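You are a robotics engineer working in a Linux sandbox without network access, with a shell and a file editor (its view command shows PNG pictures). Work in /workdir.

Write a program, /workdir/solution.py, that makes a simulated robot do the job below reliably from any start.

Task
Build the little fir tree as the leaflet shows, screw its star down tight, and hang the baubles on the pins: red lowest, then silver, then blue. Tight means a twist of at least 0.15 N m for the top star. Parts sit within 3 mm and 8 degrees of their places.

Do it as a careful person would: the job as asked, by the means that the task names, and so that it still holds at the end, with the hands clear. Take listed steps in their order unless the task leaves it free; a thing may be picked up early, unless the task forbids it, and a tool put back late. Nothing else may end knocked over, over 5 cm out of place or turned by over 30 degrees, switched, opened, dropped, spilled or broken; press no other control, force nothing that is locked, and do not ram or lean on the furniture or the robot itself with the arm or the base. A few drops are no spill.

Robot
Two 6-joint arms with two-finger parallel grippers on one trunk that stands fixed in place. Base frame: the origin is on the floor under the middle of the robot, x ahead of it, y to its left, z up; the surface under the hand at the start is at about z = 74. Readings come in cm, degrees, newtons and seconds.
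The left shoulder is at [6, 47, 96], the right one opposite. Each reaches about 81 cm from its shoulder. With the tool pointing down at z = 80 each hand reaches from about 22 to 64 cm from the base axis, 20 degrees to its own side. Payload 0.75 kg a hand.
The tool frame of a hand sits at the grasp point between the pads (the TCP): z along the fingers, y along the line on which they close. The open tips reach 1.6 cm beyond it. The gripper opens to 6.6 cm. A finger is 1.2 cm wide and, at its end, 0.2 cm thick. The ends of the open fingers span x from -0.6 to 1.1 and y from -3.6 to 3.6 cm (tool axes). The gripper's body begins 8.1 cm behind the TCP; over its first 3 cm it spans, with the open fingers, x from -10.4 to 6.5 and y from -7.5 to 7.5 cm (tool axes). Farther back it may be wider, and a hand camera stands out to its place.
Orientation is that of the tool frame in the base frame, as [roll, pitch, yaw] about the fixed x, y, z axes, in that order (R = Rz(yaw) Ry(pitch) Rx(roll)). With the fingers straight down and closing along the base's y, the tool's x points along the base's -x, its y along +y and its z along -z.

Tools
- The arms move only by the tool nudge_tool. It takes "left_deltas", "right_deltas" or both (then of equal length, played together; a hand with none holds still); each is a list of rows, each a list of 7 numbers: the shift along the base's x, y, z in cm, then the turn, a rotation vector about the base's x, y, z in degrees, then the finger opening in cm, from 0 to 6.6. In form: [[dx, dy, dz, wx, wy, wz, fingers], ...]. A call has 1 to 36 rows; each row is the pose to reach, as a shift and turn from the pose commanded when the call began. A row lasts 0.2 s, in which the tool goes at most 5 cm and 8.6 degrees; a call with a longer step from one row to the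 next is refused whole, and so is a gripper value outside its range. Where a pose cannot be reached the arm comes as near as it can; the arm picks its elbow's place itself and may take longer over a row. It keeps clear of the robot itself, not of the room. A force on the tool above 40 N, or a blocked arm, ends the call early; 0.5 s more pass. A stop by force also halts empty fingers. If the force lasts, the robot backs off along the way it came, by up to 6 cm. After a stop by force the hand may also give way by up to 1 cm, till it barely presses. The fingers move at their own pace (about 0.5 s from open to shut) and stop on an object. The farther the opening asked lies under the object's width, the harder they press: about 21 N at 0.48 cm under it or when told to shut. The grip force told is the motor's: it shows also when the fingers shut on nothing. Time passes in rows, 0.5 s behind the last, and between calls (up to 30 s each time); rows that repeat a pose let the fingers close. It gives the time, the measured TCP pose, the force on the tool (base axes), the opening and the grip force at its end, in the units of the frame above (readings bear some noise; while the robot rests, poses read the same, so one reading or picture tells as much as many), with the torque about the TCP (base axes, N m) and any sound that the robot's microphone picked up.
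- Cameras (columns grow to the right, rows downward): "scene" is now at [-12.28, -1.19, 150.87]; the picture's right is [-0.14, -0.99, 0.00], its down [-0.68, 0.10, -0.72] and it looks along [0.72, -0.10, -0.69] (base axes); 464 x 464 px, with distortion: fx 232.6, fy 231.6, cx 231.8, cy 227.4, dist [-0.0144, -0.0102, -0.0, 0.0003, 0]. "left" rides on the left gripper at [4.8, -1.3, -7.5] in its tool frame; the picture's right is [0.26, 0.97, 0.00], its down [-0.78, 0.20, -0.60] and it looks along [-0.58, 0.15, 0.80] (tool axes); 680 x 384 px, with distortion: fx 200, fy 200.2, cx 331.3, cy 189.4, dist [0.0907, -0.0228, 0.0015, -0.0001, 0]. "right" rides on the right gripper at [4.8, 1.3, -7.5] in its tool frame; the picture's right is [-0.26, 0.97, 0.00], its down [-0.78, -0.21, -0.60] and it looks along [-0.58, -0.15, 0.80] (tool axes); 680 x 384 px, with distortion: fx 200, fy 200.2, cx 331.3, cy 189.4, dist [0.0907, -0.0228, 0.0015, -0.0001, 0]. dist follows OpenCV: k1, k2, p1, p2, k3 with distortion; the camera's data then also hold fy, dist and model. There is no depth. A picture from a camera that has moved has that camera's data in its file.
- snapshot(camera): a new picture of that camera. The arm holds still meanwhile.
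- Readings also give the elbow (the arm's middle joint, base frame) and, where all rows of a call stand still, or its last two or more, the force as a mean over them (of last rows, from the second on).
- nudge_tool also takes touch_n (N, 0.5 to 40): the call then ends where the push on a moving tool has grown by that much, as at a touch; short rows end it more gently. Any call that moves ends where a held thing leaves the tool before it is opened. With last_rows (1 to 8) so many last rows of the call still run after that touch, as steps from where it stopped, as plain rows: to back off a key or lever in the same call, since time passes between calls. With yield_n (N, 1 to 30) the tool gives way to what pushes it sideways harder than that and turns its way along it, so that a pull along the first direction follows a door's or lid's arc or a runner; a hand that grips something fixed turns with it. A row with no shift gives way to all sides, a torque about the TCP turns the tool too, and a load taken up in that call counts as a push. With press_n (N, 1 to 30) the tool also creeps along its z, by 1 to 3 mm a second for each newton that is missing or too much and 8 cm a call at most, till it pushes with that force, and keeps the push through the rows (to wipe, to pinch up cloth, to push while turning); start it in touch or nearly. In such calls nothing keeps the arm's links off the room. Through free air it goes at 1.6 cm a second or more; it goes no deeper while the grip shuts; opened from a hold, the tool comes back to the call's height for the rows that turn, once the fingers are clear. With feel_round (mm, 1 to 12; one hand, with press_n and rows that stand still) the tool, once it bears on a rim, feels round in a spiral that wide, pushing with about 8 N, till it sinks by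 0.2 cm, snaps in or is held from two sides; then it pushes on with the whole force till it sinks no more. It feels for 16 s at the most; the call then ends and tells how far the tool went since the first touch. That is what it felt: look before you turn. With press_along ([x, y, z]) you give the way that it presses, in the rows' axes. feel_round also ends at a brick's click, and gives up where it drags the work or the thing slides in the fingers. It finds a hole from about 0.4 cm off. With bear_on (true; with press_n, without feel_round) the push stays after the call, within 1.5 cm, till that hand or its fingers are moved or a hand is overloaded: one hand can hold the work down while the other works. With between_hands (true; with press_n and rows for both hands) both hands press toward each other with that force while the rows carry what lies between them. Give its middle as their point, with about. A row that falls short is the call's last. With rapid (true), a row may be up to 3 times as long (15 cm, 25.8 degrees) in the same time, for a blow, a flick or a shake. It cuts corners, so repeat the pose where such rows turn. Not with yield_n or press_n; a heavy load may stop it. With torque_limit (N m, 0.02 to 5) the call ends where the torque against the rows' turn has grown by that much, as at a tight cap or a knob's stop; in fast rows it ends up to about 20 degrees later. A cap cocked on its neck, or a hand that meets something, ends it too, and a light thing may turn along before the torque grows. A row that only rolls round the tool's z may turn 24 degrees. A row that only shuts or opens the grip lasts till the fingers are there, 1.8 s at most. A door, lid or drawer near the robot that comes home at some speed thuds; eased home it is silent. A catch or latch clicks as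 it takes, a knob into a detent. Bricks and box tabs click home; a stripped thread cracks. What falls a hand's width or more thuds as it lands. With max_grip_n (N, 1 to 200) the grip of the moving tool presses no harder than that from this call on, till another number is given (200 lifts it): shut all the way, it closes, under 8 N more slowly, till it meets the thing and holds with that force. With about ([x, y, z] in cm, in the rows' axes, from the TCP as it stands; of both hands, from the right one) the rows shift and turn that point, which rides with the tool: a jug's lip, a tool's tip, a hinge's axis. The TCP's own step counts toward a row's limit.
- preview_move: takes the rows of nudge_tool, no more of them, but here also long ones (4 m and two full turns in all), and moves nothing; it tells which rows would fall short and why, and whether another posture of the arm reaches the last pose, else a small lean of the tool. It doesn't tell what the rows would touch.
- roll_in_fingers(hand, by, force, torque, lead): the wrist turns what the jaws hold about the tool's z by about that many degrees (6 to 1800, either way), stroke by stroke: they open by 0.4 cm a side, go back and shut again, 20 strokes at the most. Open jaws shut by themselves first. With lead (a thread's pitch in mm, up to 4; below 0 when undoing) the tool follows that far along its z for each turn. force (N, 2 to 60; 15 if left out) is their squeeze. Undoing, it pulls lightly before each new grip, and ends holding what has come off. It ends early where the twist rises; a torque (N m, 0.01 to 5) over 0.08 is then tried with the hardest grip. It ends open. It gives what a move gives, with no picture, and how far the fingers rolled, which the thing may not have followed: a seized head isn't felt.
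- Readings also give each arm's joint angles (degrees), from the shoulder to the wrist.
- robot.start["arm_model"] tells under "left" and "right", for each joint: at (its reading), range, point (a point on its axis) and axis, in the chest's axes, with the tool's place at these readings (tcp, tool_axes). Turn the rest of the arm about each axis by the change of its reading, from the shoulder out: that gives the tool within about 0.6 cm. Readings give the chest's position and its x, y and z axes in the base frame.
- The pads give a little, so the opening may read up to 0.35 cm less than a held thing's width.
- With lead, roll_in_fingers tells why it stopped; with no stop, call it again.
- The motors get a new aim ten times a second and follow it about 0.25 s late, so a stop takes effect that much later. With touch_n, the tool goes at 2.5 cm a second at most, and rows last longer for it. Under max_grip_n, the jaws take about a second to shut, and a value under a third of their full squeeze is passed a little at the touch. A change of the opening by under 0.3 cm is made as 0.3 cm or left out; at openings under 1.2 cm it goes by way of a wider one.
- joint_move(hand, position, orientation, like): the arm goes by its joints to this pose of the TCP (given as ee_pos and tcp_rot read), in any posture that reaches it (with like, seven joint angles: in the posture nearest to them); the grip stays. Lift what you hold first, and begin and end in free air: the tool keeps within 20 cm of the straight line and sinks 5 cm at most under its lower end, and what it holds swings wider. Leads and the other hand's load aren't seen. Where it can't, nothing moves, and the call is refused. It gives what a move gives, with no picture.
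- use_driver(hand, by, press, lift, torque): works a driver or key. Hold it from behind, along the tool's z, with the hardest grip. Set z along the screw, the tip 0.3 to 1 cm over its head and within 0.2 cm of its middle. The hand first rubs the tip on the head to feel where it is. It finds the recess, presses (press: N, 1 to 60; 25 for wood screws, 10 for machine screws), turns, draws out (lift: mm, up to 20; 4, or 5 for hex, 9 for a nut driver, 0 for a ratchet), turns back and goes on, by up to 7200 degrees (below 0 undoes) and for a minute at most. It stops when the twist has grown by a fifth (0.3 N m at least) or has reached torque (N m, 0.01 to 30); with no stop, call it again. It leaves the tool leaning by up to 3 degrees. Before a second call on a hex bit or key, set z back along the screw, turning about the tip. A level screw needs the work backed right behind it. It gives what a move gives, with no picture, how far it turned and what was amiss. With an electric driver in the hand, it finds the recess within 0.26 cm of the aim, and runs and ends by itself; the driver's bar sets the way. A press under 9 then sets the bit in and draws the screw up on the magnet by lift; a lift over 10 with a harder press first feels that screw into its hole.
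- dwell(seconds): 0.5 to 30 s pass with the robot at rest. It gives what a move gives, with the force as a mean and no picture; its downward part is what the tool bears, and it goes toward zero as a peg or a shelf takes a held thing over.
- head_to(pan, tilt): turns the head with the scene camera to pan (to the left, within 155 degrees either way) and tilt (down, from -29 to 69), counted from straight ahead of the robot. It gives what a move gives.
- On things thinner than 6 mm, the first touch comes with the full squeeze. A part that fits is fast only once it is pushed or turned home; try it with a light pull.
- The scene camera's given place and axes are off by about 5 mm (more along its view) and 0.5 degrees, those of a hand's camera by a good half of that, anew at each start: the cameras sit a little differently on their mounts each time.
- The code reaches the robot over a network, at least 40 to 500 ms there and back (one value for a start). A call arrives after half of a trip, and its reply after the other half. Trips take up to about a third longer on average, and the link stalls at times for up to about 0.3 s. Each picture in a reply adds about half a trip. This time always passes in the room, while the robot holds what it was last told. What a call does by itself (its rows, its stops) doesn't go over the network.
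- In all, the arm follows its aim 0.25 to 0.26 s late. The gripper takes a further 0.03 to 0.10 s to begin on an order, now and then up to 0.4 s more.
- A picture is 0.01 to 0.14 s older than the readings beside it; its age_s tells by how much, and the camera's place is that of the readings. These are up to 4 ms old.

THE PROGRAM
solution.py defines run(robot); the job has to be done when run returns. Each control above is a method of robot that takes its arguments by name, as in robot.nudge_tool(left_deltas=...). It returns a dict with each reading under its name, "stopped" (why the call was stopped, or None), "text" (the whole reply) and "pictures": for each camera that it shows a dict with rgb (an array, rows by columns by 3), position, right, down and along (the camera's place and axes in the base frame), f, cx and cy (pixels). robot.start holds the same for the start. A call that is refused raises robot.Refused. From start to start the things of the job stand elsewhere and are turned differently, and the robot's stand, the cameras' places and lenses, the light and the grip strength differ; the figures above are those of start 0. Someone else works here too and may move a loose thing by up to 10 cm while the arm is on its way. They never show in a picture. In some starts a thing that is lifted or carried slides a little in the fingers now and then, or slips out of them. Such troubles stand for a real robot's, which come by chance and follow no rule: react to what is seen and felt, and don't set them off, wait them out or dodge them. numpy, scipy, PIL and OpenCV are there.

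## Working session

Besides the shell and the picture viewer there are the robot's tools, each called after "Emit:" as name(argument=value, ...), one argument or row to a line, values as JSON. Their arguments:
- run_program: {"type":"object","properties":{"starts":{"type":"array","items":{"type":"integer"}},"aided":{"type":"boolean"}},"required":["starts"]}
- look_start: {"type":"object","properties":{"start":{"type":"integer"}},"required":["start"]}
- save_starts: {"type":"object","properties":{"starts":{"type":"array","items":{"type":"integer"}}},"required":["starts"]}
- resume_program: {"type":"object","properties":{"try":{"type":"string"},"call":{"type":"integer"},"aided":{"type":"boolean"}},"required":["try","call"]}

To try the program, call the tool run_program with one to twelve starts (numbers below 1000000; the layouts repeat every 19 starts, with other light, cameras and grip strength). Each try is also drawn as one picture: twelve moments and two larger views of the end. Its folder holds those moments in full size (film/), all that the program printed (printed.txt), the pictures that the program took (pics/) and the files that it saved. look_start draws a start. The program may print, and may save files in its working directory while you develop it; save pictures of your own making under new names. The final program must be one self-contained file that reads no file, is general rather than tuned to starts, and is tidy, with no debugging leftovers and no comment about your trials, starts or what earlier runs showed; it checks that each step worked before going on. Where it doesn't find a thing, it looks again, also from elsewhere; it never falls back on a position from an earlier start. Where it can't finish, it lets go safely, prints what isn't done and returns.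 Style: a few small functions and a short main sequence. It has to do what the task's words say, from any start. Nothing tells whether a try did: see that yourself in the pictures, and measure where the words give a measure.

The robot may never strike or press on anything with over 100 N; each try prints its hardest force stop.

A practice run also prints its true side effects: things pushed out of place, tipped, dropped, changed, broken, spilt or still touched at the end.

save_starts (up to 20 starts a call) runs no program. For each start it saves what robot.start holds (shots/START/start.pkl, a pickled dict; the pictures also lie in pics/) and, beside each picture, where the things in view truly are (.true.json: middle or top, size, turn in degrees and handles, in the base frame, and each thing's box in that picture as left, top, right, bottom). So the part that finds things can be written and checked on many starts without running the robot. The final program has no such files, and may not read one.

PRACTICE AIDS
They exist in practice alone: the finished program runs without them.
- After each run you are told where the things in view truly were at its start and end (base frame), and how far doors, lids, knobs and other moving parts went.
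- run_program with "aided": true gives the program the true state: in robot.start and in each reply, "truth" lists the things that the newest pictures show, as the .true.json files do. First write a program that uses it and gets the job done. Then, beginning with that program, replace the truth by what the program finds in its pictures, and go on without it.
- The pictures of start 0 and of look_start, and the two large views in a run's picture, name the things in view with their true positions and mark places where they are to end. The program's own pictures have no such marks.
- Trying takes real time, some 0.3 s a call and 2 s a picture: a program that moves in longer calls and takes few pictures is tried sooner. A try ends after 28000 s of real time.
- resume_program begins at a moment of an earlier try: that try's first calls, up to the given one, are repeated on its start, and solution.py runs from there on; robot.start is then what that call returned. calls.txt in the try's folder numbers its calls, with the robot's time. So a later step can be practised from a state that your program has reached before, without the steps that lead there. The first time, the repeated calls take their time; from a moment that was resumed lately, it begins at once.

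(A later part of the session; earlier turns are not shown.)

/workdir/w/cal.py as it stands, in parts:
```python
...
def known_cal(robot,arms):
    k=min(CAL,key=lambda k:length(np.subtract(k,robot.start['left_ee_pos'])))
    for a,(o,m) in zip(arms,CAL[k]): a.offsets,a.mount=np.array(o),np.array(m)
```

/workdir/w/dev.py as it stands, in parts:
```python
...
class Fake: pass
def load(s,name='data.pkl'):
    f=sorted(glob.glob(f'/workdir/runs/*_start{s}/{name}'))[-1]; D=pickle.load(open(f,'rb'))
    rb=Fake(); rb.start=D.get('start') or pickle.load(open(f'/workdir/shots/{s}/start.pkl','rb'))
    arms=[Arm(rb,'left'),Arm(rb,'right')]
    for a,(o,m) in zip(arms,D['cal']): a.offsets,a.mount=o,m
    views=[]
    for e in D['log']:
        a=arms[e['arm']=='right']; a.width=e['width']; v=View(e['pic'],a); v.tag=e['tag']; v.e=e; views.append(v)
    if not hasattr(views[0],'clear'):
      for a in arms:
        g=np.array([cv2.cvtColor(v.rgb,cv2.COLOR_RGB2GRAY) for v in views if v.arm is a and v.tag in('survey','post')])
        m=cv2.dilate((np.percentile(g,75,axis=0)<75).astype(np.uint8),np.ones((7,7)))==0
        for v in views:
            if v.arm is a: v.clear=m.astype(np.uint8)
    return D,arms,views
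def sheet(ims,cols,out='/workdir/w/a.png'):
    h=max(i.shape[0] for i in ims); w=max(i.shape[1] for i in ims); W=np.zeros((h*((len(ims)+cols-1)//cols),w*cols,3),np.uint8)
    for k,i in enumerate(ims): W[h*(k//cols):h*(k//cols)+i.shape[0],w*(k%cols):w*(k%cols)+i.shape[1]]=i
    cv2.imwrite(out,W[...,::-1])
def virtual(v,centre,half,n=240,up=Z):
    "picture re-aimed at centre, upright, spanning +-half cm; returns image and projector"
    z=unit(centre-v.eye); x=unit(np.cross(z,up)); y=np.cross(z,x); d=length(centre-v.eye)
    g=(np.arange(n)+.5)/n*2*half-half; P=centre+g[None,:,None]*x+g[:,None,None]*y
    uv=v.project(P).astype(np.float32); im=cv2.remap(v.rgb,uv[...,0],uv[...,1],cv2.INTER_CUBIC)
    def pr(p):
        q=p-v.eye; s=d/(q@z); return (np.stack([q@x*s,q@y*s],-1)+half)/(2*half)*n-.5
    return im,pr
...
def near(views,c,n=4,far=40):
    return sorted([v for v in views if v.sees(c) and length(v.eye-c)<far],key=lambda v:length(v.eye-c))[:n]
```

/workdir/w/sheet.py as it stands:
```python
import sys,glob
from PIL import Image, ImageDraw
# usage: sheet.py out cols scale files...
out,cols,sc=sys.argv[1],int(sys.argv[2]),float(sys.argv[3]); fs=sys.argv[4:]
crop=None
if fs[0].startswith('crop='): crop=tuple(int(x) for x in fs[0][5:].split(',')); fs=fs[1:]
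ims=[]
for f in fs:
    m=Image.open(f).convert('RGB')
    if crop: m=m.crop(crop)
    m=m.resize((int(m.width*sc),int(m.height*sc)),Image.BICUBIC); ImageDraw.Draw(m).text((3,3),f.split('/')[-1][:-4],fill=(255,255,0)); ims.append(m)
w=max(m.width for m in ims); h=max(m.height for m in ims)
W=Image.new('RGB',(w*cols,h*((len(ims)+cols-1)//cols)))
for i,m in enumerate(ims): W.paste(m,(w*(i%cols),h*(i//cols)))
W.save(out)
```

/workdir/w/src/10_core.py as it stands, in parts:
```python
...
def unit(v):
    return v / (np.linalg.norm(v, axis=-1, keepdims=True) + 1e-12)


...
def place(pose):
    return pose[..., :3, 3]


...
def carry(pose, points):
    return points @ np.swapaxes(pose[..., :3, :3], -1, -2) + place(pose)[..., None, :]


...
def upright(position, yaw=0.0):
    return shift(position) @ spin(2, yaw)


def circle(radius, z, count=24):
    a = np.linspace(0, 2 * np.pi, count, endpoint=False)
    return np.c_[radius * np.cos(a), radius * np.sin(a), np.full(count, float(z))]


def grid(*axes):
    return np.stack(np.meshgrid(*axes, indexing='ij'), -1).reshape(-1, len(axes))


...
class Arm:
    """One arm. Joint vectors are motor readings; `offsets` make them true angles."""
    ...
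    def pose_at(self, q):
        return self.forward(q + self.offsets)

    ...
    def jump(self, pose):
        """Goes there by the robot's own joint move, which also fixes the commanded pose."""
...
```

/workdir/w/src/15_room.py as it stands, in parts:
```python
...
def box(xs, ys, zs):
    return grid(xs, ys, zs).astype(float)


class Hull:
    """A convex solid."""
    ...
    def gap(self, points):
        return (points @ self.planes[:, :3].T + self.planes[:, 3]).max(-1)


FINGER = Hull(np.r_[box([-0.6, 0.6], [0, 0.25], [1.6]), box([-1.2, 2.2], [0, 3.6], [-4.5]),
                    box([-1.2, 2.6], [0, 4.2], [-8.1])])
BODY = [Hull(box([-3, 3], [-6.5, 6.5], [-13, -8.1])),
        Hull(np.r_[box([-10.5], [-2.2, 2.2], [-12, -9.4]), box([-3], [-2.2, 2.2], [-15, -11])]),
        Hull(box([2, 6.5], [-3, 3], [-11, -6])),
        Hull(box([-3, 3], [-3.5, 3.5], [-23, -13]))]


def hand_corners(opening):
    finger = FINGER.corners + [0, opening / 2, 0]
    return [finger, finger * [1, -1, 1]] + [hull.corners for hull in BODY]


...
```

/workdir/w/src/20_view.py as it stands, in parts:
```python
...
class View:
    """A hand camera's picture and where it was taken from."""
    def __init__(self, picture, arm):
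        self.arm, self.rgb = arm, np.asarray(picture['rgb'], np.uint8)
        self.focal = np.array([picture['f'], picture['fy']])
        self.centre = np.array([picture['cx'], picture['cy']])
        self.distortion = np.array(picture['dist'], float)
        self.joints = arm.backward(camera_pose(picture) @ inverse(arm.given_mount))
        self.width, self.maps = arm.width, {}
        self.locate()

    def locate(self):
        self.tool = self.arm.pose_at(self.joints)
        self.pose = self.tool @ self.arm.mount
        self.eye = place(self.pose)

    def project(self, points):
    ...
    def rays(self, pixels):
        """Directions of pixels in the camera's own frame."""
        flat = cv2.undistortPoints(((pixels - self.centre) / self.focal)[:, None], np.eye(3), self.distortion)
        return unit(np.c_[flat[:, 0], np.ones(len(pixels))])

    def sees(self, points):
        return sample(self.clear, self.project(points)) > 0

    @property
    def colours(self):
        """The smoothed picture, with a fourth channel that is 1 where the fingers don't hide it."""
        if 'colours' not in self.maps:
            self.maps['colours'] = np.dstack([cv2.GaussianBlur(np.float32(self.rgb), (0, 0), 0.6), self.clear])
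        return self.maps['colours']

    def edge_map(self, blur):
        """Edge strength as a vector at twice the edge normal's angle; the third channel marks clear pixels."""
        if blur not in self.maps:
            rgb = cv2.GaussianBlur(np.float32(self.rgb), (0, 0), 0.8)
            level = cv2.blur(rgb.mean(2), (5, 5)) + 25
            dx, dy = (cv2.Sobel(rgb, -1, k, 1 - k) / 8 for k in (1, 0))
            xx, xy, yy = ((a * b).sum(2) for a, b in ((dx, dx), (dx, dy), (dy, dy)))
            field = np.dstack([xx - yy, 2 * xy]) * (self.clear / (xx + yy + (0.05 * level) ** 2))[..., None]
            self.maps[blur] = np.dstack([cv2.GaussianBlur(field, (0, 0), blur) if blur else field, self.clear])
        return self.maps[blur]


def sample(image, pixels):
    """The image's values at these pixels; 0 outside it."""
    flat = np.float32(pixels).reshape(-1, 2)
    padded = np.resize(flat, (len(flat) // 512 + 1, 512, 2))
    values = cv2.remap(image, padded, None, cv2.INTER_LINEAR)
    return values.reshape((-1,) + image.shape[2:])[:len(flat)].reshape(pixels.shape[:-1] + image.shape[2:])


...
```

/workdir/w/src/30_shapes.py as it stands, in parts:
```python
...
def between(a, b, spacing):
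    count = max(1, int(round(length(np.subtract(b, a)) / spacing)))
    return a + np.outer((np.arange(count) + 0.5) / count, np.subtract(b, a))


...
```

Emit:
run_program(
  starts=[15],
)

```text
start 15: the program ran to its end; ended at 251 s after 189 calls; force stops 1, the hardest at 40 N; side effects: none; picture: runs/015_start15/film.png
truly, at the start (base frame, cm): tree stand middle [52.7, 4.3, 83.9], turned -55.0 degrees; trunk sleeve middle [49.6, -26.7, 76.1], turned 49.0 degrees; longest bough middle [42.9, 29.2, 76.2], turned -89.0 degrees; spacer bead middle [30.2, -27.7, 75.7], turned 114.0 degrees; long bough middle [58.7, 37.6, 75.1], turned 96.0 degrees; spacer bead middle [44.3, -28.2, 75.7], turned -168.0 degrees; medium bough middle [37.4, 29.1, 76.2], turned -89.0 degrees; spacer bead middle [40.7, -41.4, 75.7], turned 131.0 degrees; short bough middle [48.4, 29.3, 76.1], turned -89.0 degrees; spacer bead middle [43.8, -34.1, 75.7], turned 132.0 degrees; shortest bough middle [31.9, 29.0, 76.1], turned -89.0 degrees; red ring bauble middle [58.4, -30.1, 77.1], turned 45.0 degrees; red ring bauble middle [51.6, -38.5, 77.1], turned -96.0 degrees; silver ring bauble middle [35.6, -38.6, 77.1], turned -144.0 degrees; silver ring bauble middle [50.8, -18.3, 77.1], turned 48.0 degrees; blue ring bauble middle [43.1, -13.1, 74.9], turned 66.0 degrees
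truly, at the end (base frame, cm): tree stand middle [52.7, 4.3, 83.9], turned -55.0 degrees; trunk sleeve middle [49.6, -26.7, 76.1], turned 49.0 degrees; longest bough middle [42.9, 29.2, 76.2], turned -89.0 degrees; spacer bead middle [30.2, -27.7, 75.7], turned 114.0 degrees; long bough middle [58.7, 37.6, 75.1], turned 96.0 degrees; spacer bead middle [44.3, -28.2, 75.7], turned -168.0 degrees; medium bough middle [37.4, 29.1, 76.2], turned -89.0 degrees; spacer bead middle [40.7, -41.4, 75.7], turned 131.0 degrees; short bough middle [48.4, 29.3, 76.1], turned -89.0 degrees; spacer bead middle [43.8, -34.1, 75.7], turned 132.0 degrees; shortest bough middle [31.9, 29.0, 76.1], turned -89.0 degrees; red ring bauble middle [58.4, -30.1, 77.1], turned 45.0 degrees; red ring bauble middle [51.6, -38.5, 77.1], turned -96.0 degrees; silver ring bauble middle [35.6, -38.6, 77.1], turned -144.0 degrees; silver ring bauble middle [50.8, -18.3, 77.1], turned 48.0 degrees; blue ring bauble middle [43.1, -13.1, 74.9], turned 66.0 degrees
[-1.7 -2.5 -0.5]
1 2 [ 0.16  0.04  0.79  0.06 -0.81 -1.55] [ 0.33 -0.49 -0.74 -1.28  0.72  2.31] [-1.1 -1.2  0.2]
1 3 [ 0.18 -0.01  0.96  0.11 -0.73 -1.52] [ 0.22 -0.67 -0.83 -1.14  1.    2.16] [ 0.4 -0.3  1.5]
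2 0 [ 0.18 -0.01  0.54  0.24 -0.03 -1.86] [ 0.2  -0.71  0.02 -1.04 -0.74  2.64] [2.  0.4 1.6]
2 1 [ 0.18 -0.01  0.52  0.24 -0.03 -1.86] [ 0.2  -0.7   0.04 -1.02 -0.77  2.6 ] [0.1 1.7 1.4]
2 2 [ 0.14 -0.02  0.5   0.24  0.05 -1.8 ] [ 0.19 -0.71  0.09 -0.92 -0.71  2.51] [-1.9 -0.5 -0.6]
2 3 [ 0.2   0.05  0.95  0.44 -0.26 -1.65] [ 0.19 -0.98 -0.35 -1.24 -0.37  2.74] [ 0.3 -0.1  0.9]
3 0 [ 0.15 -0.06  0.73 -0.32 -0.3  -1.59] [ 0.18 -0.05 -1.34 -0.86  1.83  1.73] [-1.3 -3.1 -1.1]
3 1 [ 0.17 -0.03  0.75 -0.26 -0.39 -1.59] [ 0.19 -0.04 -1.38 -0.93  1.77  1.78] [-1.6 -2.  -0.3]
3 2 [ 0.17  0.04  0.7  -0.13 -0.42 -1.55] [ 0.22  0.02 -1.35 -0.91  1.55  1.81] [ 0.7  2.5 -0.1]
3 3 [ 0.18  0.03  0.87 -0.13 -0.42 -1.45] [ 0.19 -0.12 -1.47 -0.83  1.78  1.62] [0.5 0.5 1.8]
4 0 [ 0.12  0.05  0.85  0.28 -0.56 -1.53] [ 0.32 -0.6  -0.63 -1.45  0.47  2.55] [0.9 1.4 1. ]
4 1 [ 0.11  0.04  0.82  0.28 -0.56 -1.53] [ 0.33 -0.62 -0.56 -1.45  0.41  2.54] [0.7 1.2 1.2]
4 2 [ 0.15 -0.    0.67  0.28 -0.56 -1.63] [ 0.27 -0.57 -0.33 -1.45  0.13  2.56] [-0.3  0.7  0.7]
4 3 [ 0.15  0.02  0.93  0.28 -0.56 -1.63] [ 0.29 -0.7  -0.65 -1.53  0.58  2.68] [1.2 0.2 1.4]
5 0 [ 0.24 -0.01  0.91  0.41 -0.23 -1.58] [ 0.03 -0.57 -0.77 -0.97  0.47  2.2 ] [1.8 3.4 1.2]
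5 1 [ 0.23 -0.02  0.91  0.41 -0.23 -1.58] [ 0.04 -0.6  -0.73 -0.97  0.45  2.2 ] [2.1 2.8 0.4]
5 2 [ 0.25 -0.05  0.89  0.3  -0.3  -1.53] [ 0.03 -0.59 -0.74 -1.08  0.51  2.17] [0.  0.4 1.3]
5 3 [ 0.28 -0.04  0.94  0.29 -0.39 -1.77] [ 0.09 -0.65 -0.75 -1.37  0.46  2.6 ] [0.3 0.1 1.2]
6 0 [ 0.08  0.    0.75 -0.63 -0.42 -1.44] [ 0.29  0.52 -2.31 -0.95  2.35  1.44] [-2.5 -3.3 -0.9]
6 1 [ 0.1   0.02  0.76 -0.59 -0.51 -1.44] [ 0.3   0.52 -2.32 -1.01  2.27  1.47] [-2.7 -3.8 -1.2]
6 2 [ 0.13  0.01  0.82 -0.5  -0.48 -1.42] [ 0.24  0.49 -2.37 -0.91  2.29  1.37] [2.5 5.  1.6]
6 3 [ 0.1   0.02  0.85 -0.37 -0.53 -1.49] [ 0.27  0.29 -2.08 -0.91  2.08  1.53] [-0.3 -2.8 -0.8]
7 0 [ 0.17  0.04  0.82  0.1  -0.49 -2.05] [ 0.39 -0.21 -1.17 -1.55  1.68  2.88] [3.1 2.6 0.3]
7 1 [ 0.15  0.03  0.81  0.11 -0.36 -2.  ] [ 0.35 -0.22 -1.17 -1.34  1.71  2.69] [ 1.7  2.2 -0.4]
7 2 [ 0.08  0.02  0.73  0.04 -0.41 -1.45] [ 0.35 -0.3  -0.89 -1.19  1.4   2.1 ] [0.2 0.2 0.5]
7 3 [ 0.1   0.05  0.93  0.1  -0.49 -1.34] [ 0.33 -0.44 -1.04 -1.11  1.58  1.9 ] [ 0.4 -0.1  0.8]
```

```bash
cd /workdir && head -16 runs/015_start15/printed.txt | cut -c1-700; grep -n -i "stop" runs/015_start15/calls.txt | head -3| cut -c1-400; ls runs/015_start15/pics/*.png | wc -l; python w/sheet.py w/a.png 4 0.6 $(ls runs/015_start15/pics/*_left.png | awk 'NR%3==2' | head -16)
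```

```text
30.532642242584856 [ 76.51  14.68  84.46 -40.25  44.53  54.42]
stop stopped in row 14 (right hand): the arm was blocked (hand on the other arm); the commanded pose is now the measured one
stop stopped in row 13 (left hand): the arm was blocked (hand on the other arm); the commanded pose is now the measured one
25.47640593903556 [ 69.92  26.98  74.86 -27.93  39.48  38.27]
stop stopped in row 31 (right hand): the arm was blocked (hand on the other arm); the commanded pose is now the measured one
stop stopped in row 33 (right hand): the arm was blocked (hand on the other arm); the commanded pose is now the measured one
stop stopped in row 4 (left hand): the force on the tool passed its limit at 40 N (the readings are from after the stop); the commanded pose is now the measured one
6.6 6.59 6.59
5 4.99 4.99
4 4.0 4.0
3 3.01 3.01
2.5 2.5 2.5
2 1.98 1.98
1 0.99 0.99
0 0.0 0.0
0 0 [ 0.24  0.04  0.94  0.12 -0.89 -1.43] [ 0.23 -0.38 -1.14 -1.23  0.89  1.96] [2.8 3.3 0. ]
63
```

View /workdir/w/a.png

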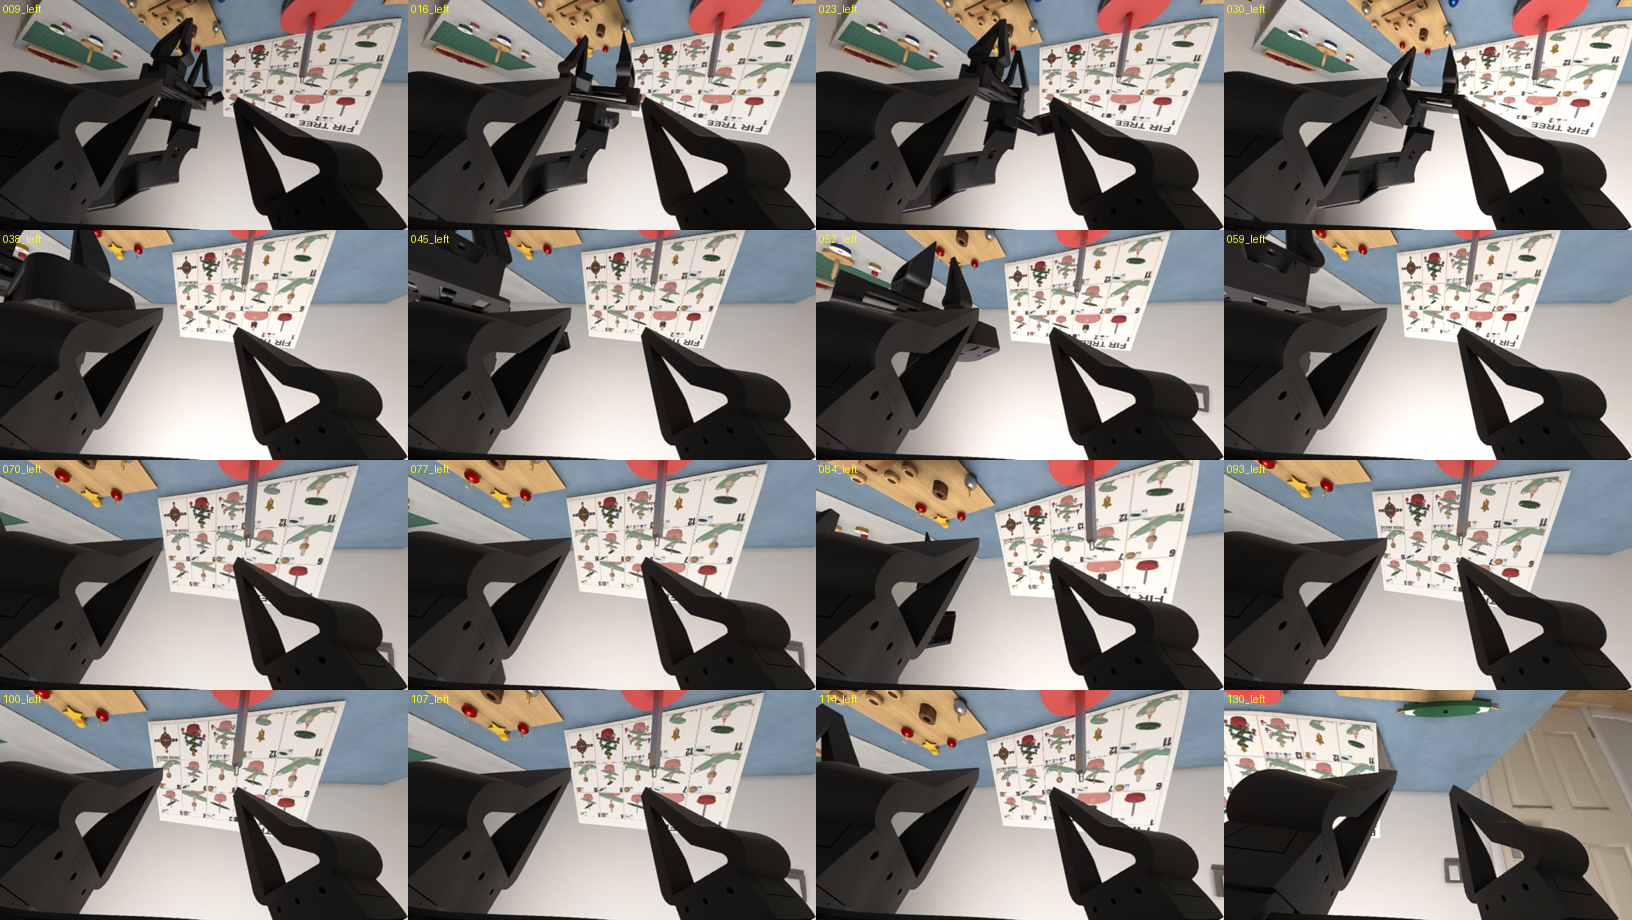

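```bash
cd /workdir
cat > w/t.py <<'EOF'
exec(open('/workdir/w/dev.py').read())
D,arms,views=load(15,'geo.pkl') if 0 else (None,None,None)
D=pickle.load(open('runs/015_start15/geo.pkl','rb')); rb=Fake(); rb.start=pickle.load(open('shots/15/start.pkl','rb'))
arms=[Arm(rb,'left'),Arm(rb,'right')]
for a,(o,m) in zip(arms,D['cal']): a.offsets,a.mount=o,m
ims=[]
for k,e in enumerate(D['log'][:10]):
    v=View(e['pic'],arms[0]); T=arms[1].pose_at(e['other'])
    im,pr=virtual(v,carry(T,np.array([[0,0,-7.]]))[0],12,400,up=Z); im=np.uint8(255*(im/255.)**.6)
    for C in hand_corners(e['ow']):
        uv=pr(carry(T,C)); h=cv2.convexHull(np.int32(uv*8)); cv2.polylines(im,[h],True,(255,0,255),1,cv2.LINE_AA,3)
    ims.append(im)
sheet(ims,4)
EOF
python w/t.py
```

```text
(no output)
```

View /workdir/w/a.png

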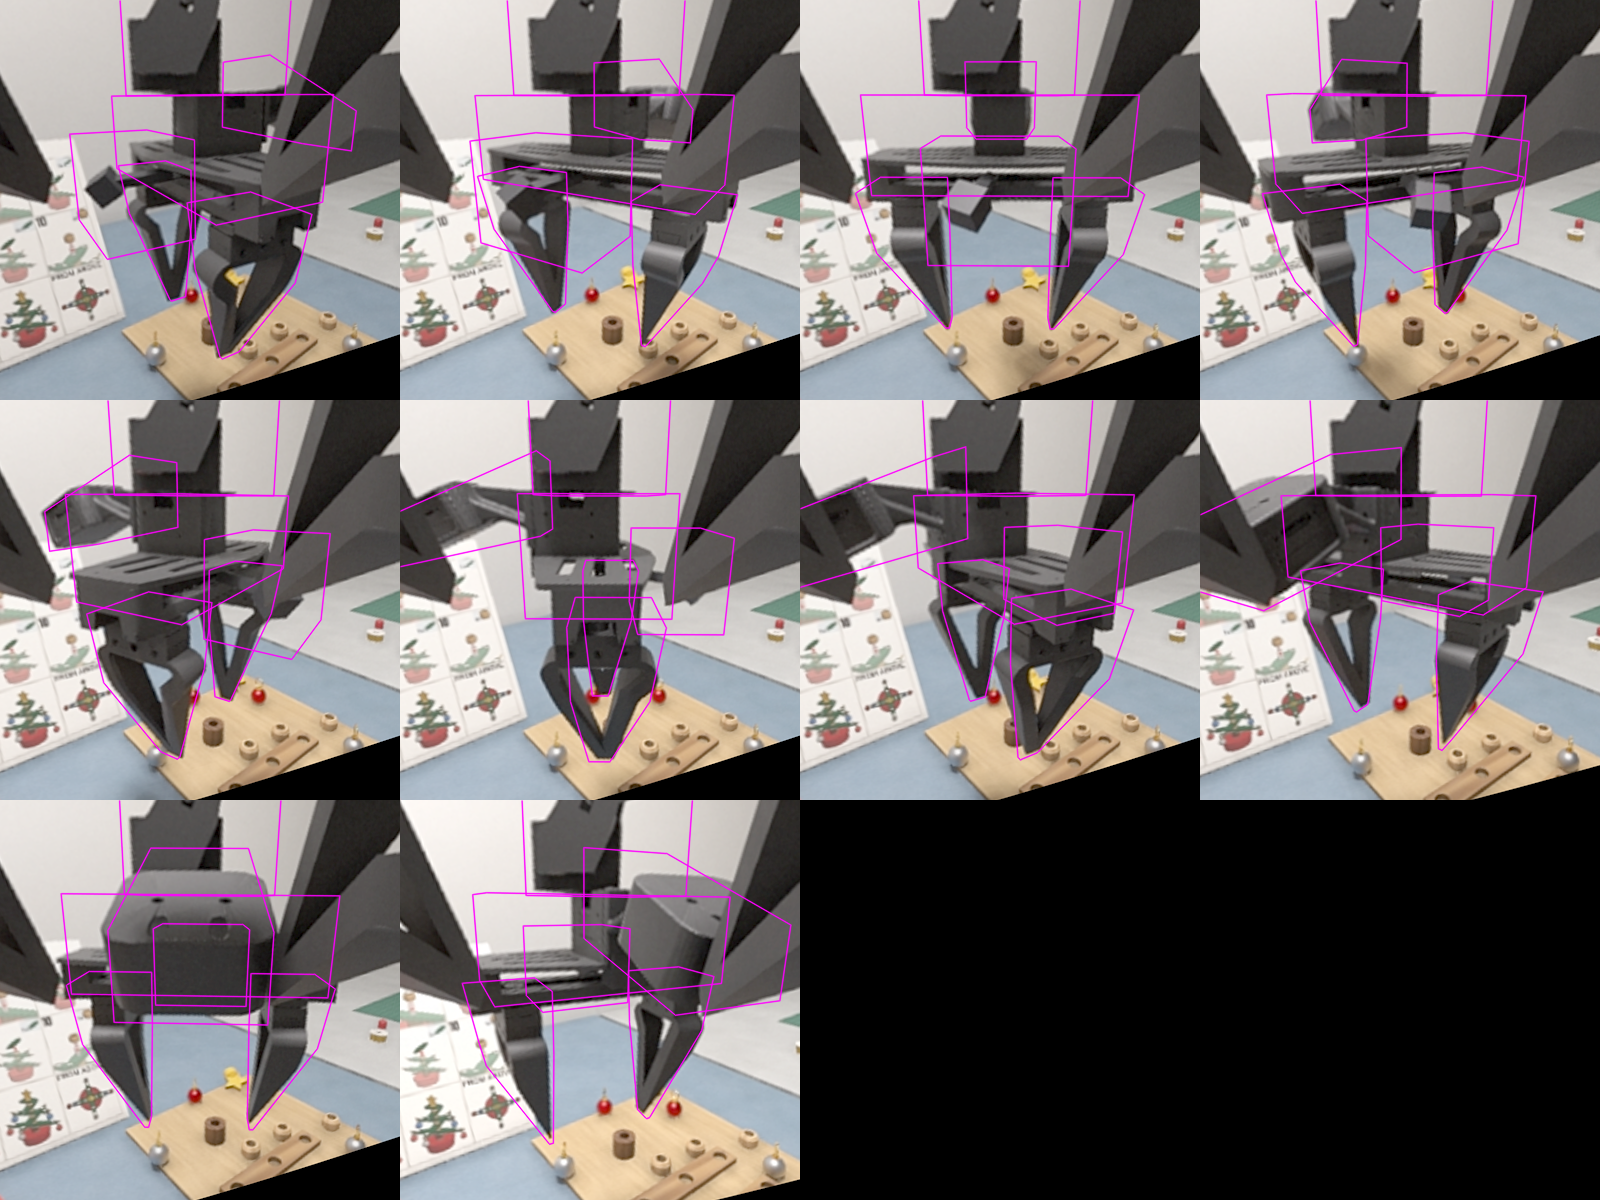

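```bash
cd /workdir && cat > w/t.py <<'EOF'
exec(open('/workdir/w/dev.py').read())
D=pickle.load(open('runs/015_start15/geo.pkl','rb')); rb=Fake(); rb.start=pickle.load(open('shots/15/start.pkl','rb'))
arms=[Arm(rb,'left'),Arm(rb,'right')]
for a,(o,m) in zip(arms,D['cal']): a.offsets,a.mount=o,m
xs,ys,zs=np.arange(-12,8,.1),np.arange(-9,9,.1),np.arange(-16,2.5,.1)
G=grid(xs,ys,zs).astype(np.float32); keep=np.ones(len(G),bool)
def carve(v,T,mirror=False):
    idx=np.nonzero(keep)[0]; P=G[idx]*([1,-1,1] if mirror else 1)
    uv=v.project(carry(T,P)); rgb=cv2.GaussianBlur(np.float32(v.rgb),(0,0),.5)
    light=np.float32((rgb.max(2)>112)|((rgb.max(2)-rgb.min(2))>32))
    keep[idx[sample(light,uv)>.5]]=False
for k,e in enumerate(D['log'][:11]): carve(View(e['pic'],arms[0]),arms[1].pose_at(e['other']))
V=keep.reshape(len(xs),len(ys),len(zs))
for z in (1.6,1.4,1,.5,0,-1,-2,-3,-4,-4.5,-5,-6,-7,-8,-9,-10,-11,-12,-13,-14,-15):
    S=V[:,:,np.argmin(abs(zs-z))]; lab,n=ndimage.label(S); o=''
    for i,sl in enumerate(ndimage.find_objects(lab)):
        if (lab==i+1).sum()>2: o+=' x[%.1f %.1f] y[%.1f %.1f] |'%(xs[sl[0].start],xs[sl[0].stop-1],ys[sl[1].start],ys[sl[1].stop-1])
    print(z,o)
ims=[np.uint8(255-np.clip(V.sum(a)*6+60*V.any(a),0,255)).T for a in (0,1)]
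ims=[cv2.resize(np.dstack([i]*3),None,fx=2.5,fy=2.5) for i in ims]
own=[e for e in D['log'] if e['tag']=='own' and e['arm']=='right']
for e in (own[0],own[4]):
    v=View(e['pic'],arms[1]); im=np.uint8(255*(v.rgb/255.)**.5)
    for C in hand_corners(e['width'])[:2]:
        uv=v.project(carry(v.tool,np.concatenate([between(a,b,.2) for a in C for b in C]))); uv=uv[uv[:,0]>-900]; cv2.polylines(im,[cv2.convexHull(np.int32(uv*8))],True,(255,0,255),1,cv2.LINE_AA,3)
    ims.append(im)
sheet(ims,2)
EOF
python w/t.py
```

```text
1.6 
1.4  x[0.3 0.6] y[-3.4 -3.4] |
1  x[-0.2 0.8] y[-3.6 -3.3] | x[-0.2 0.9] y[3.3 3.6] |
0.5  x[-0.5 1.0] y[-3.8 -3.3] | x[-0.4 1.0] y[3.3 3.8] |
0  x[-0.7 1.1] y[-4.0 -3.4] | x[-0.5 1.2] y[3.3 4.1] |
-1  x[-1.1 1.5] y[-4.5 -3.4] | x[-1.1 -0.0] y[3.4 4.6] | x[0.1 0.2] y[4.3 4.6] | x[0.3 1.4] y[3.5 4.5] |
-2  x[-1.5 -0.2] y[-5.0 -3.5] | x[-1.5 -0.3] y[3.6 5.0] | x[-0.0 0.2] y[-3.6 -3.4] | x[0.4 1.7] y[-4.9 -3.6] | x[0.5 1.7] y[3.6 5.0] |
-3  x[-2.0 -0.7] y[-5.4 -3.6] | x[-1.9 -0.7] y[3.7 5.4] | x[0.5 1.9] y[-5.3 -3.6] | x[0.7 2.0] y[3.7 5.4] |
-4  x[-2.4 -1.0] y[3.7 5.3] | x[-2.3 -1.0] y[-5.7 -3.8] | x[-1.4 -1.2] y[5.1 5.4] | x[0.8 2.3] y[3.8 5.8] | x[0.9 2.2] y[-5.7 -3.8] |
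-4.5  x[-2.6 -1.1] y[-5.8 -3.8] | x[-2.6 -1.2] y[3.8 5.8] | x[1.1 2.7] y[-5.8 -3.8] | x[1.1 2.6] y[3.8 5.9] |
-5  x[-2.8 -1.3] y[-5.9 -3.8] | x[-2.7 -1.3] y[3.8 5.9] | x[-1.0 -0.7] y[-6.0 -5.8] | x[-0.4 0.7] y[-6.0 -5.7] | x[-0.3 0.1] y[5.9 6.1] | x[1.5 3.0] y[-5.8 -3.8] | x[1.5 2.7] y[3.9 6.0] |
-6  x[-2.8 2.5] y[-6.2 -3.5] | x[-2.4 2.4] y[3.5 6.4] |
-7  x[-2.2 2.5] y[-7.2 1.3] | x[-2.2 1.9] y[3.3 7.1] | x[2.8 3.1] y[-4.7 -4.5] | x[2.8 3.1] y[-3.9 -3.2] | x[3.8 4.2] y[0.7 1.1] |
-8  x[-3.1 3.1] y[-7.7 7.6] | x[2.4 3.8] y[-6.6 -5.2] | x[3.2 3.4] y[4.0 4.3] | x[3.3 3.4] y[2.8 3.0] | x[3.6 3.8] y[0.1 0.8] | x[4.0 6.2] y[0.3 2.5] | x[5.8 5.9] y[-0.3 -0.2] |
-9  x[-4.0 5.7] y[-7.8 8.3] | x[1.4 1.5] y[-1.0 -0.9] | x[2.3 2.8] y[-8.0 -7.6] | x[3.1 3.2] y[-7.3 -7.1] | x[4.4 5.0] y[2.1 3.1] |
-10  x[-10.8 -8.1] y[-2.3 2.3] | x[-4.0 2.2] y[-5.2 5.2] | x[5.7 6.0] y[-7.2 -6.9] |
-11  x[-11.8 -6.8] y[-2.5 2.5] | x[-10.3 -8.1] y[-8.5 -6.1] | x[-4.1 1.1] y[-1.9 1.9] | x[-3.6 -3.0] y[-9.0 -8.6] | x[5.9 6.6] y[-7.5 -7.1] |
-12  x[-12.0 -11.0] y[-2.0 2.0] | x[-11.2 1.1] y[-2.5 2.5] | x[-11.1 -8.9] y[-9.0 -8.0] |
-13  x[-12.0 -9.7] y[-9.0 -8.4] | x[-11.7 -10.3] y[-1.6 0.3] | x[-10.7 -9.1] y[-2.1 -0.1] | x[-9.9 -9.7] y[1.1 1.3] | x[-8.6 -8.3] y[0.5 0.9] | x[-8.6 -1.5] y[-2.0 2.4] | x[-8.5 -7.3] y[-2.4 -0.6] | x[-8.4 -8.3] y[-2.3 -2.2] | x[-7.3 -6.2] y[-2.3 -1.1] | x[-5.9 -5.8] y[-2.1 -1.9] | x[-5.6 -4.4] y[-2.2 -1.7] | x[-1.0 1.2] y[-1.9 1.8] | x[1.7 1.7] y[0.5 0.8] |
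-14  x[-1.3 1.1] y[-1.1 1.1] |
-15  x[-1.3 1.1] y[-1.2 1.1] |
```

View /workdir/w/a.png

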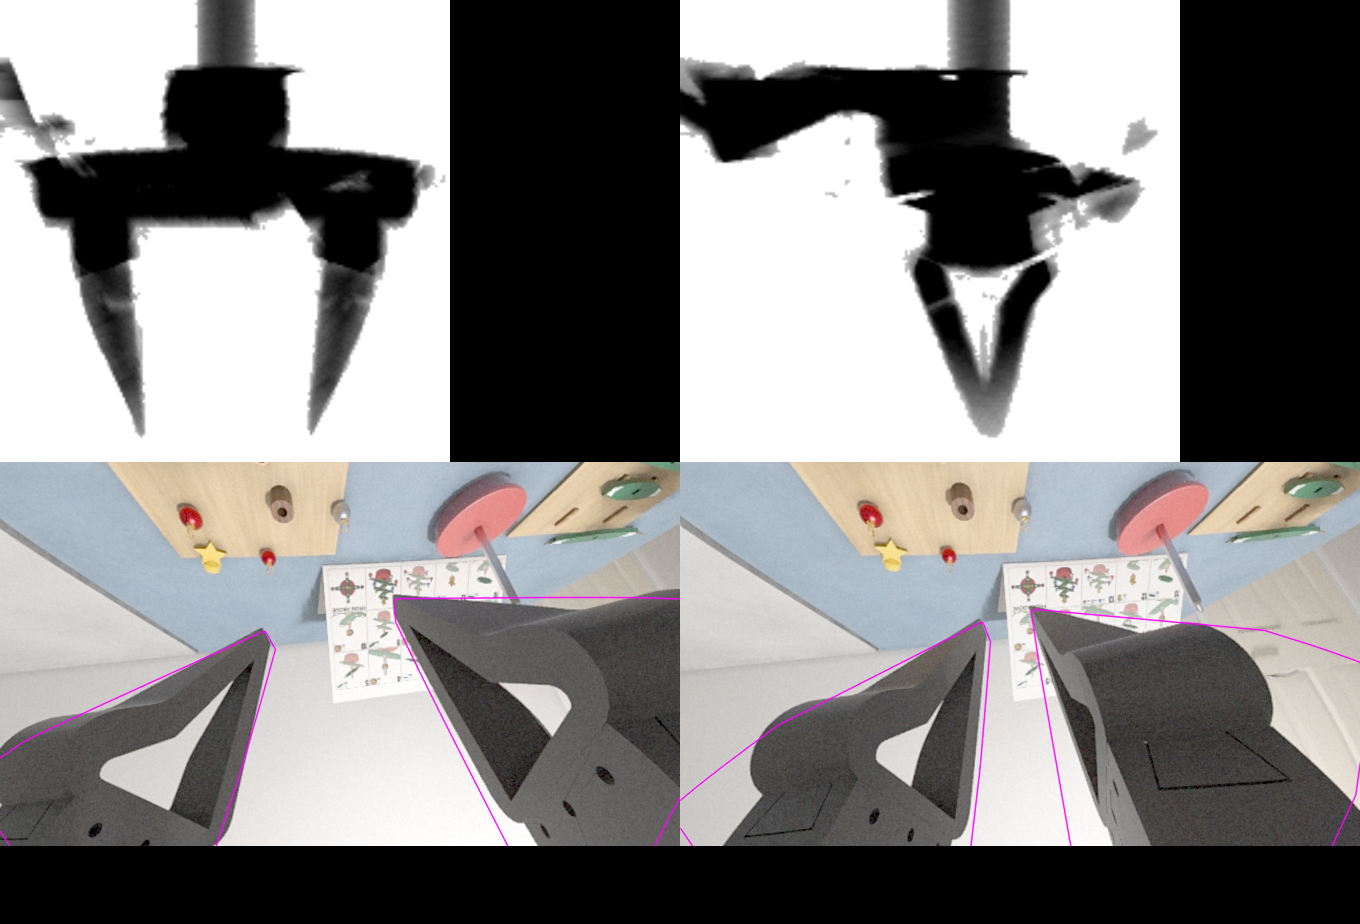

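```bash
cd /workdir && python - <<'EOF'
s=open('/workdir/w/src/15_room.py').read()
old=s[s.index("FINGER = "):s.index("def hand_corners")]
new='''FINGER = Hull(np.r_[box([-0.15, 0.8], [0, 0.2], [1.6]), box([-2, 2.05], [0.25, 2.15], [-3]),
                    box([-2.8, 2.7], [0.35, 2.7], [-5]), box([-2.2, 2.2], [0.2, 3.3], [-8.1])])
BODY = [Hull(box([-3.7, 3.1], [-7.5, 7.5], [-10, -8.1])),
        Hull(np.r_[box([-10.4], [-2.3, 2.3], [-9.6]), box([-11.6, 1.2], [-2.4, 2.4], [-13.3, -12])]),
        Hull(box([3, 6.5], [-2.5, 2.5], [-9, -6.5])),
        Hull(box([-4, 3], [-3, 3], [-23, -10]))]


'''
s=s.replace(old,new)
open('/workdir/w/src/15_room.py','w').write(s)
s=open('/workdir/w/src/20_view.py').read()
s=s.replace("""        self.width, self.maps = arm.width, {}
        self.locate()
""","""        self.width, self.maps = arm.width, {}
        self.locate()
""")
s=s.replace('''    def sees(self, points):
        return sample(self.clear, self.project(points)) > 0
''','''    @property
    def clear(self):
        """1 where the hand's own fingers don't hide the view."""
        if 'clear' not in self.maps:
            height, width = self.rgb.shape[:2]
            rays = self.rays(grid(np.arange(0, height, 4) + 1.5, np.arange(0, width, 4) + 1.5)[:, ::-1])
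            lens, hidden = self.arm.mount, False
            for side in (1, -1):
                eye, ways = place(lens) * [1, side, 1] - self.width / 2 * Y, rays @ lens[:3, :3].T * [1, side, 1]
                hidden = hidden | FINGER.crossed(eye, ways, margin=0.12)
            self.maps['clear'] = cv2.resize(np.uint8(~hidden).reshape(-1, (width + 3) // 4), (width, height))
        return self.maps['clear']

    def sees(self, points):
        return sample(self.clear, self.project(points)) > 0
''')
open('/workdir/w/src/20_view.py','w').write(s)
s=open('/workdir/w/src/15_room.py').read()
s=s.replace('''.max(-1)


FINGER''','''.max(-1)

    def crossed(self, eye, rays, margin):
        """Which rays from the eye pass through it."""
        rates = rays @ self.planes[:, :3].T
        ranges = (margin - self.planes[:, :3] @ eye - self.planes[:, 3]) / (rates + 1e-9)
        return np.where(rates < 0, ranges, 0).max(-1) < np.where(rates >= 0, ranges, np.inf).min(-1)


FINGER''')
open('/workdir/w/src/15_room.py','w').write(s)
s=open('/workdir/w/dev.py').read()
a=s.index("    if not hasattr(views[0],'clear')"); b=s.index("    return D,arms,views")
s=s[:a]+s[b:]
open('/workdir/w/dev.py','w').write(s)
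EOF
cat > w/t.py <<'EOF'
exec(open('/workdir/w/dev.py').read())
RG=pickle.load(open('w/rigid.pkl','rb')); S={}; ims=[]
for s in range(19):
    D,arms,views=load(s)
    if s in (4,8,17,2):
        for v in (views[6],views[-3]):
            im=v.rgb.copy(); im[v.clear==0,0]=160; ims.append(cv2.resize(im,(408,230),interpolation=cv2.INTER_AREA))
    T=[(t['name'],np.array(t['centre'])-([0,0,1] if 'bauble' in t['name'] else [0,0,5.9] if 'stand' in t['name'] else 0),t) for t in D['truth'] if not('bauble' in t['name'] and t['tilt']>5)]
    st=[t for t in T if 'stand' in t[0]][0][1]; b=[t for t in T if 'short bough' in t[0]][0][1]
    T+=[('table',st+[10,0,-4],0),('board',b+[0,9,-1.3],0)]
    for n,c,t in T:
        if 'stand' in n: c=c+[3,0,0]
        if 'bough' in n: n='bough'; c=c+carry(upright([0,0,.4],t['yaw']),np.array([[1.6,0,0]]))[0]
        c=carry(RG[s],c[None])[0]; vs=near(views,c,5)
        if not vs: continue
        C=[]
        for v in vs:
            z=unit(c-v.eye); x=unit(np.cross(z,Z)); y=np.cross(z,x); P=c+np.r_[circle(.9,0,12),circle(.5,0,6)]@np.array([x,y,z])
            C.append(np.median(sample(v.colours,v.project(P))[:,:3],0))
        C=np.array(C)+8; S.setdefault(n,[]).append(np.median(np.c_[np.log(C[:,0]/C[:,1]),np.log(C[:,2]/C[:,1]),np.log(C.max(1))],0))
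for n in S: print(n,len(S[n]),*np.percentile(S[n],[0,10,50,90,100],axis=0).T)
sheet(ims,4)
EOF
python w/t.py
```

```text
tree stand 20 [-0.11  0.76  0.84  0.86  0.88] [-0.07 -0.02  0.03  0.06  0.15] [5.21 5.23 5.3  5.45 5.49]
trunk sleeve 19 [0.22 0.24 0.31 0.36 0.38] [-0.45 -0.38 -0.23 -0.17 -0.12] [4.06 4.12 4.27 4.44 4.87]
bough 95 [-0.57 -0.51 -0.4  -0.31 -0.26] [-0.36 -0.27 -0.22 -0.16 -0.09] [4.21 4.4  4.74 4.89 5.02]
spacer bead 76 [0.18 0.21 0.25 0.28 0.34] [-0.44 -0.37 -0.32 -0.26 -0.23] [4.37 4.54 4.86 5.08 5.3 ]
red ring bauble 24 [0.25 1.91 2.06 2.14 2.16] [-0.25  0.07  0.19  0.28  0.33] [4.34 4.57 4.75 4.96 5.09]
silver ring bauble 27 [0.04 0.06 0.09 0.14 0.16] [-0.16 -0.12 -0.05 -0.02  0.05] [4.47 4.64 4.74 4.85 4.92]
blue ring bauble 18 [-0.95 -0.93 -0.86 -0.79 -0.75] [0.34 0.47 0.54 0.61 0.63] [4.22 4.29 4.47 4.66 4.71]
table 19 [-0.2  -0.18 -0.15 -0.11 -0.1 ] [0.06 0.12 0.16 0.19 0.2 ] [5.03 5.1  5.23 5.31 5.33]
board 19 [0.16 0.16 0.18 0.22 0.23] [-0.39 -0.31 -0.28 -0.25 -0.24] [4.73 5.01 5.24 5.44 5.48]
top star 2 [0.19 0.19 0.2  0.21 0.21] [-0.97 -0.96 -0.91 -0.86 -0.85] [5.43 5.44 5.45 5.46 5.46]
parts board 1 [-0.29 -0.29 -0.29 -0.29 -0.29] [-0.17 -0.17 -0.17 -0.17 -0.17] [4.75 4.75 4.75 4.75 4.75]
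```

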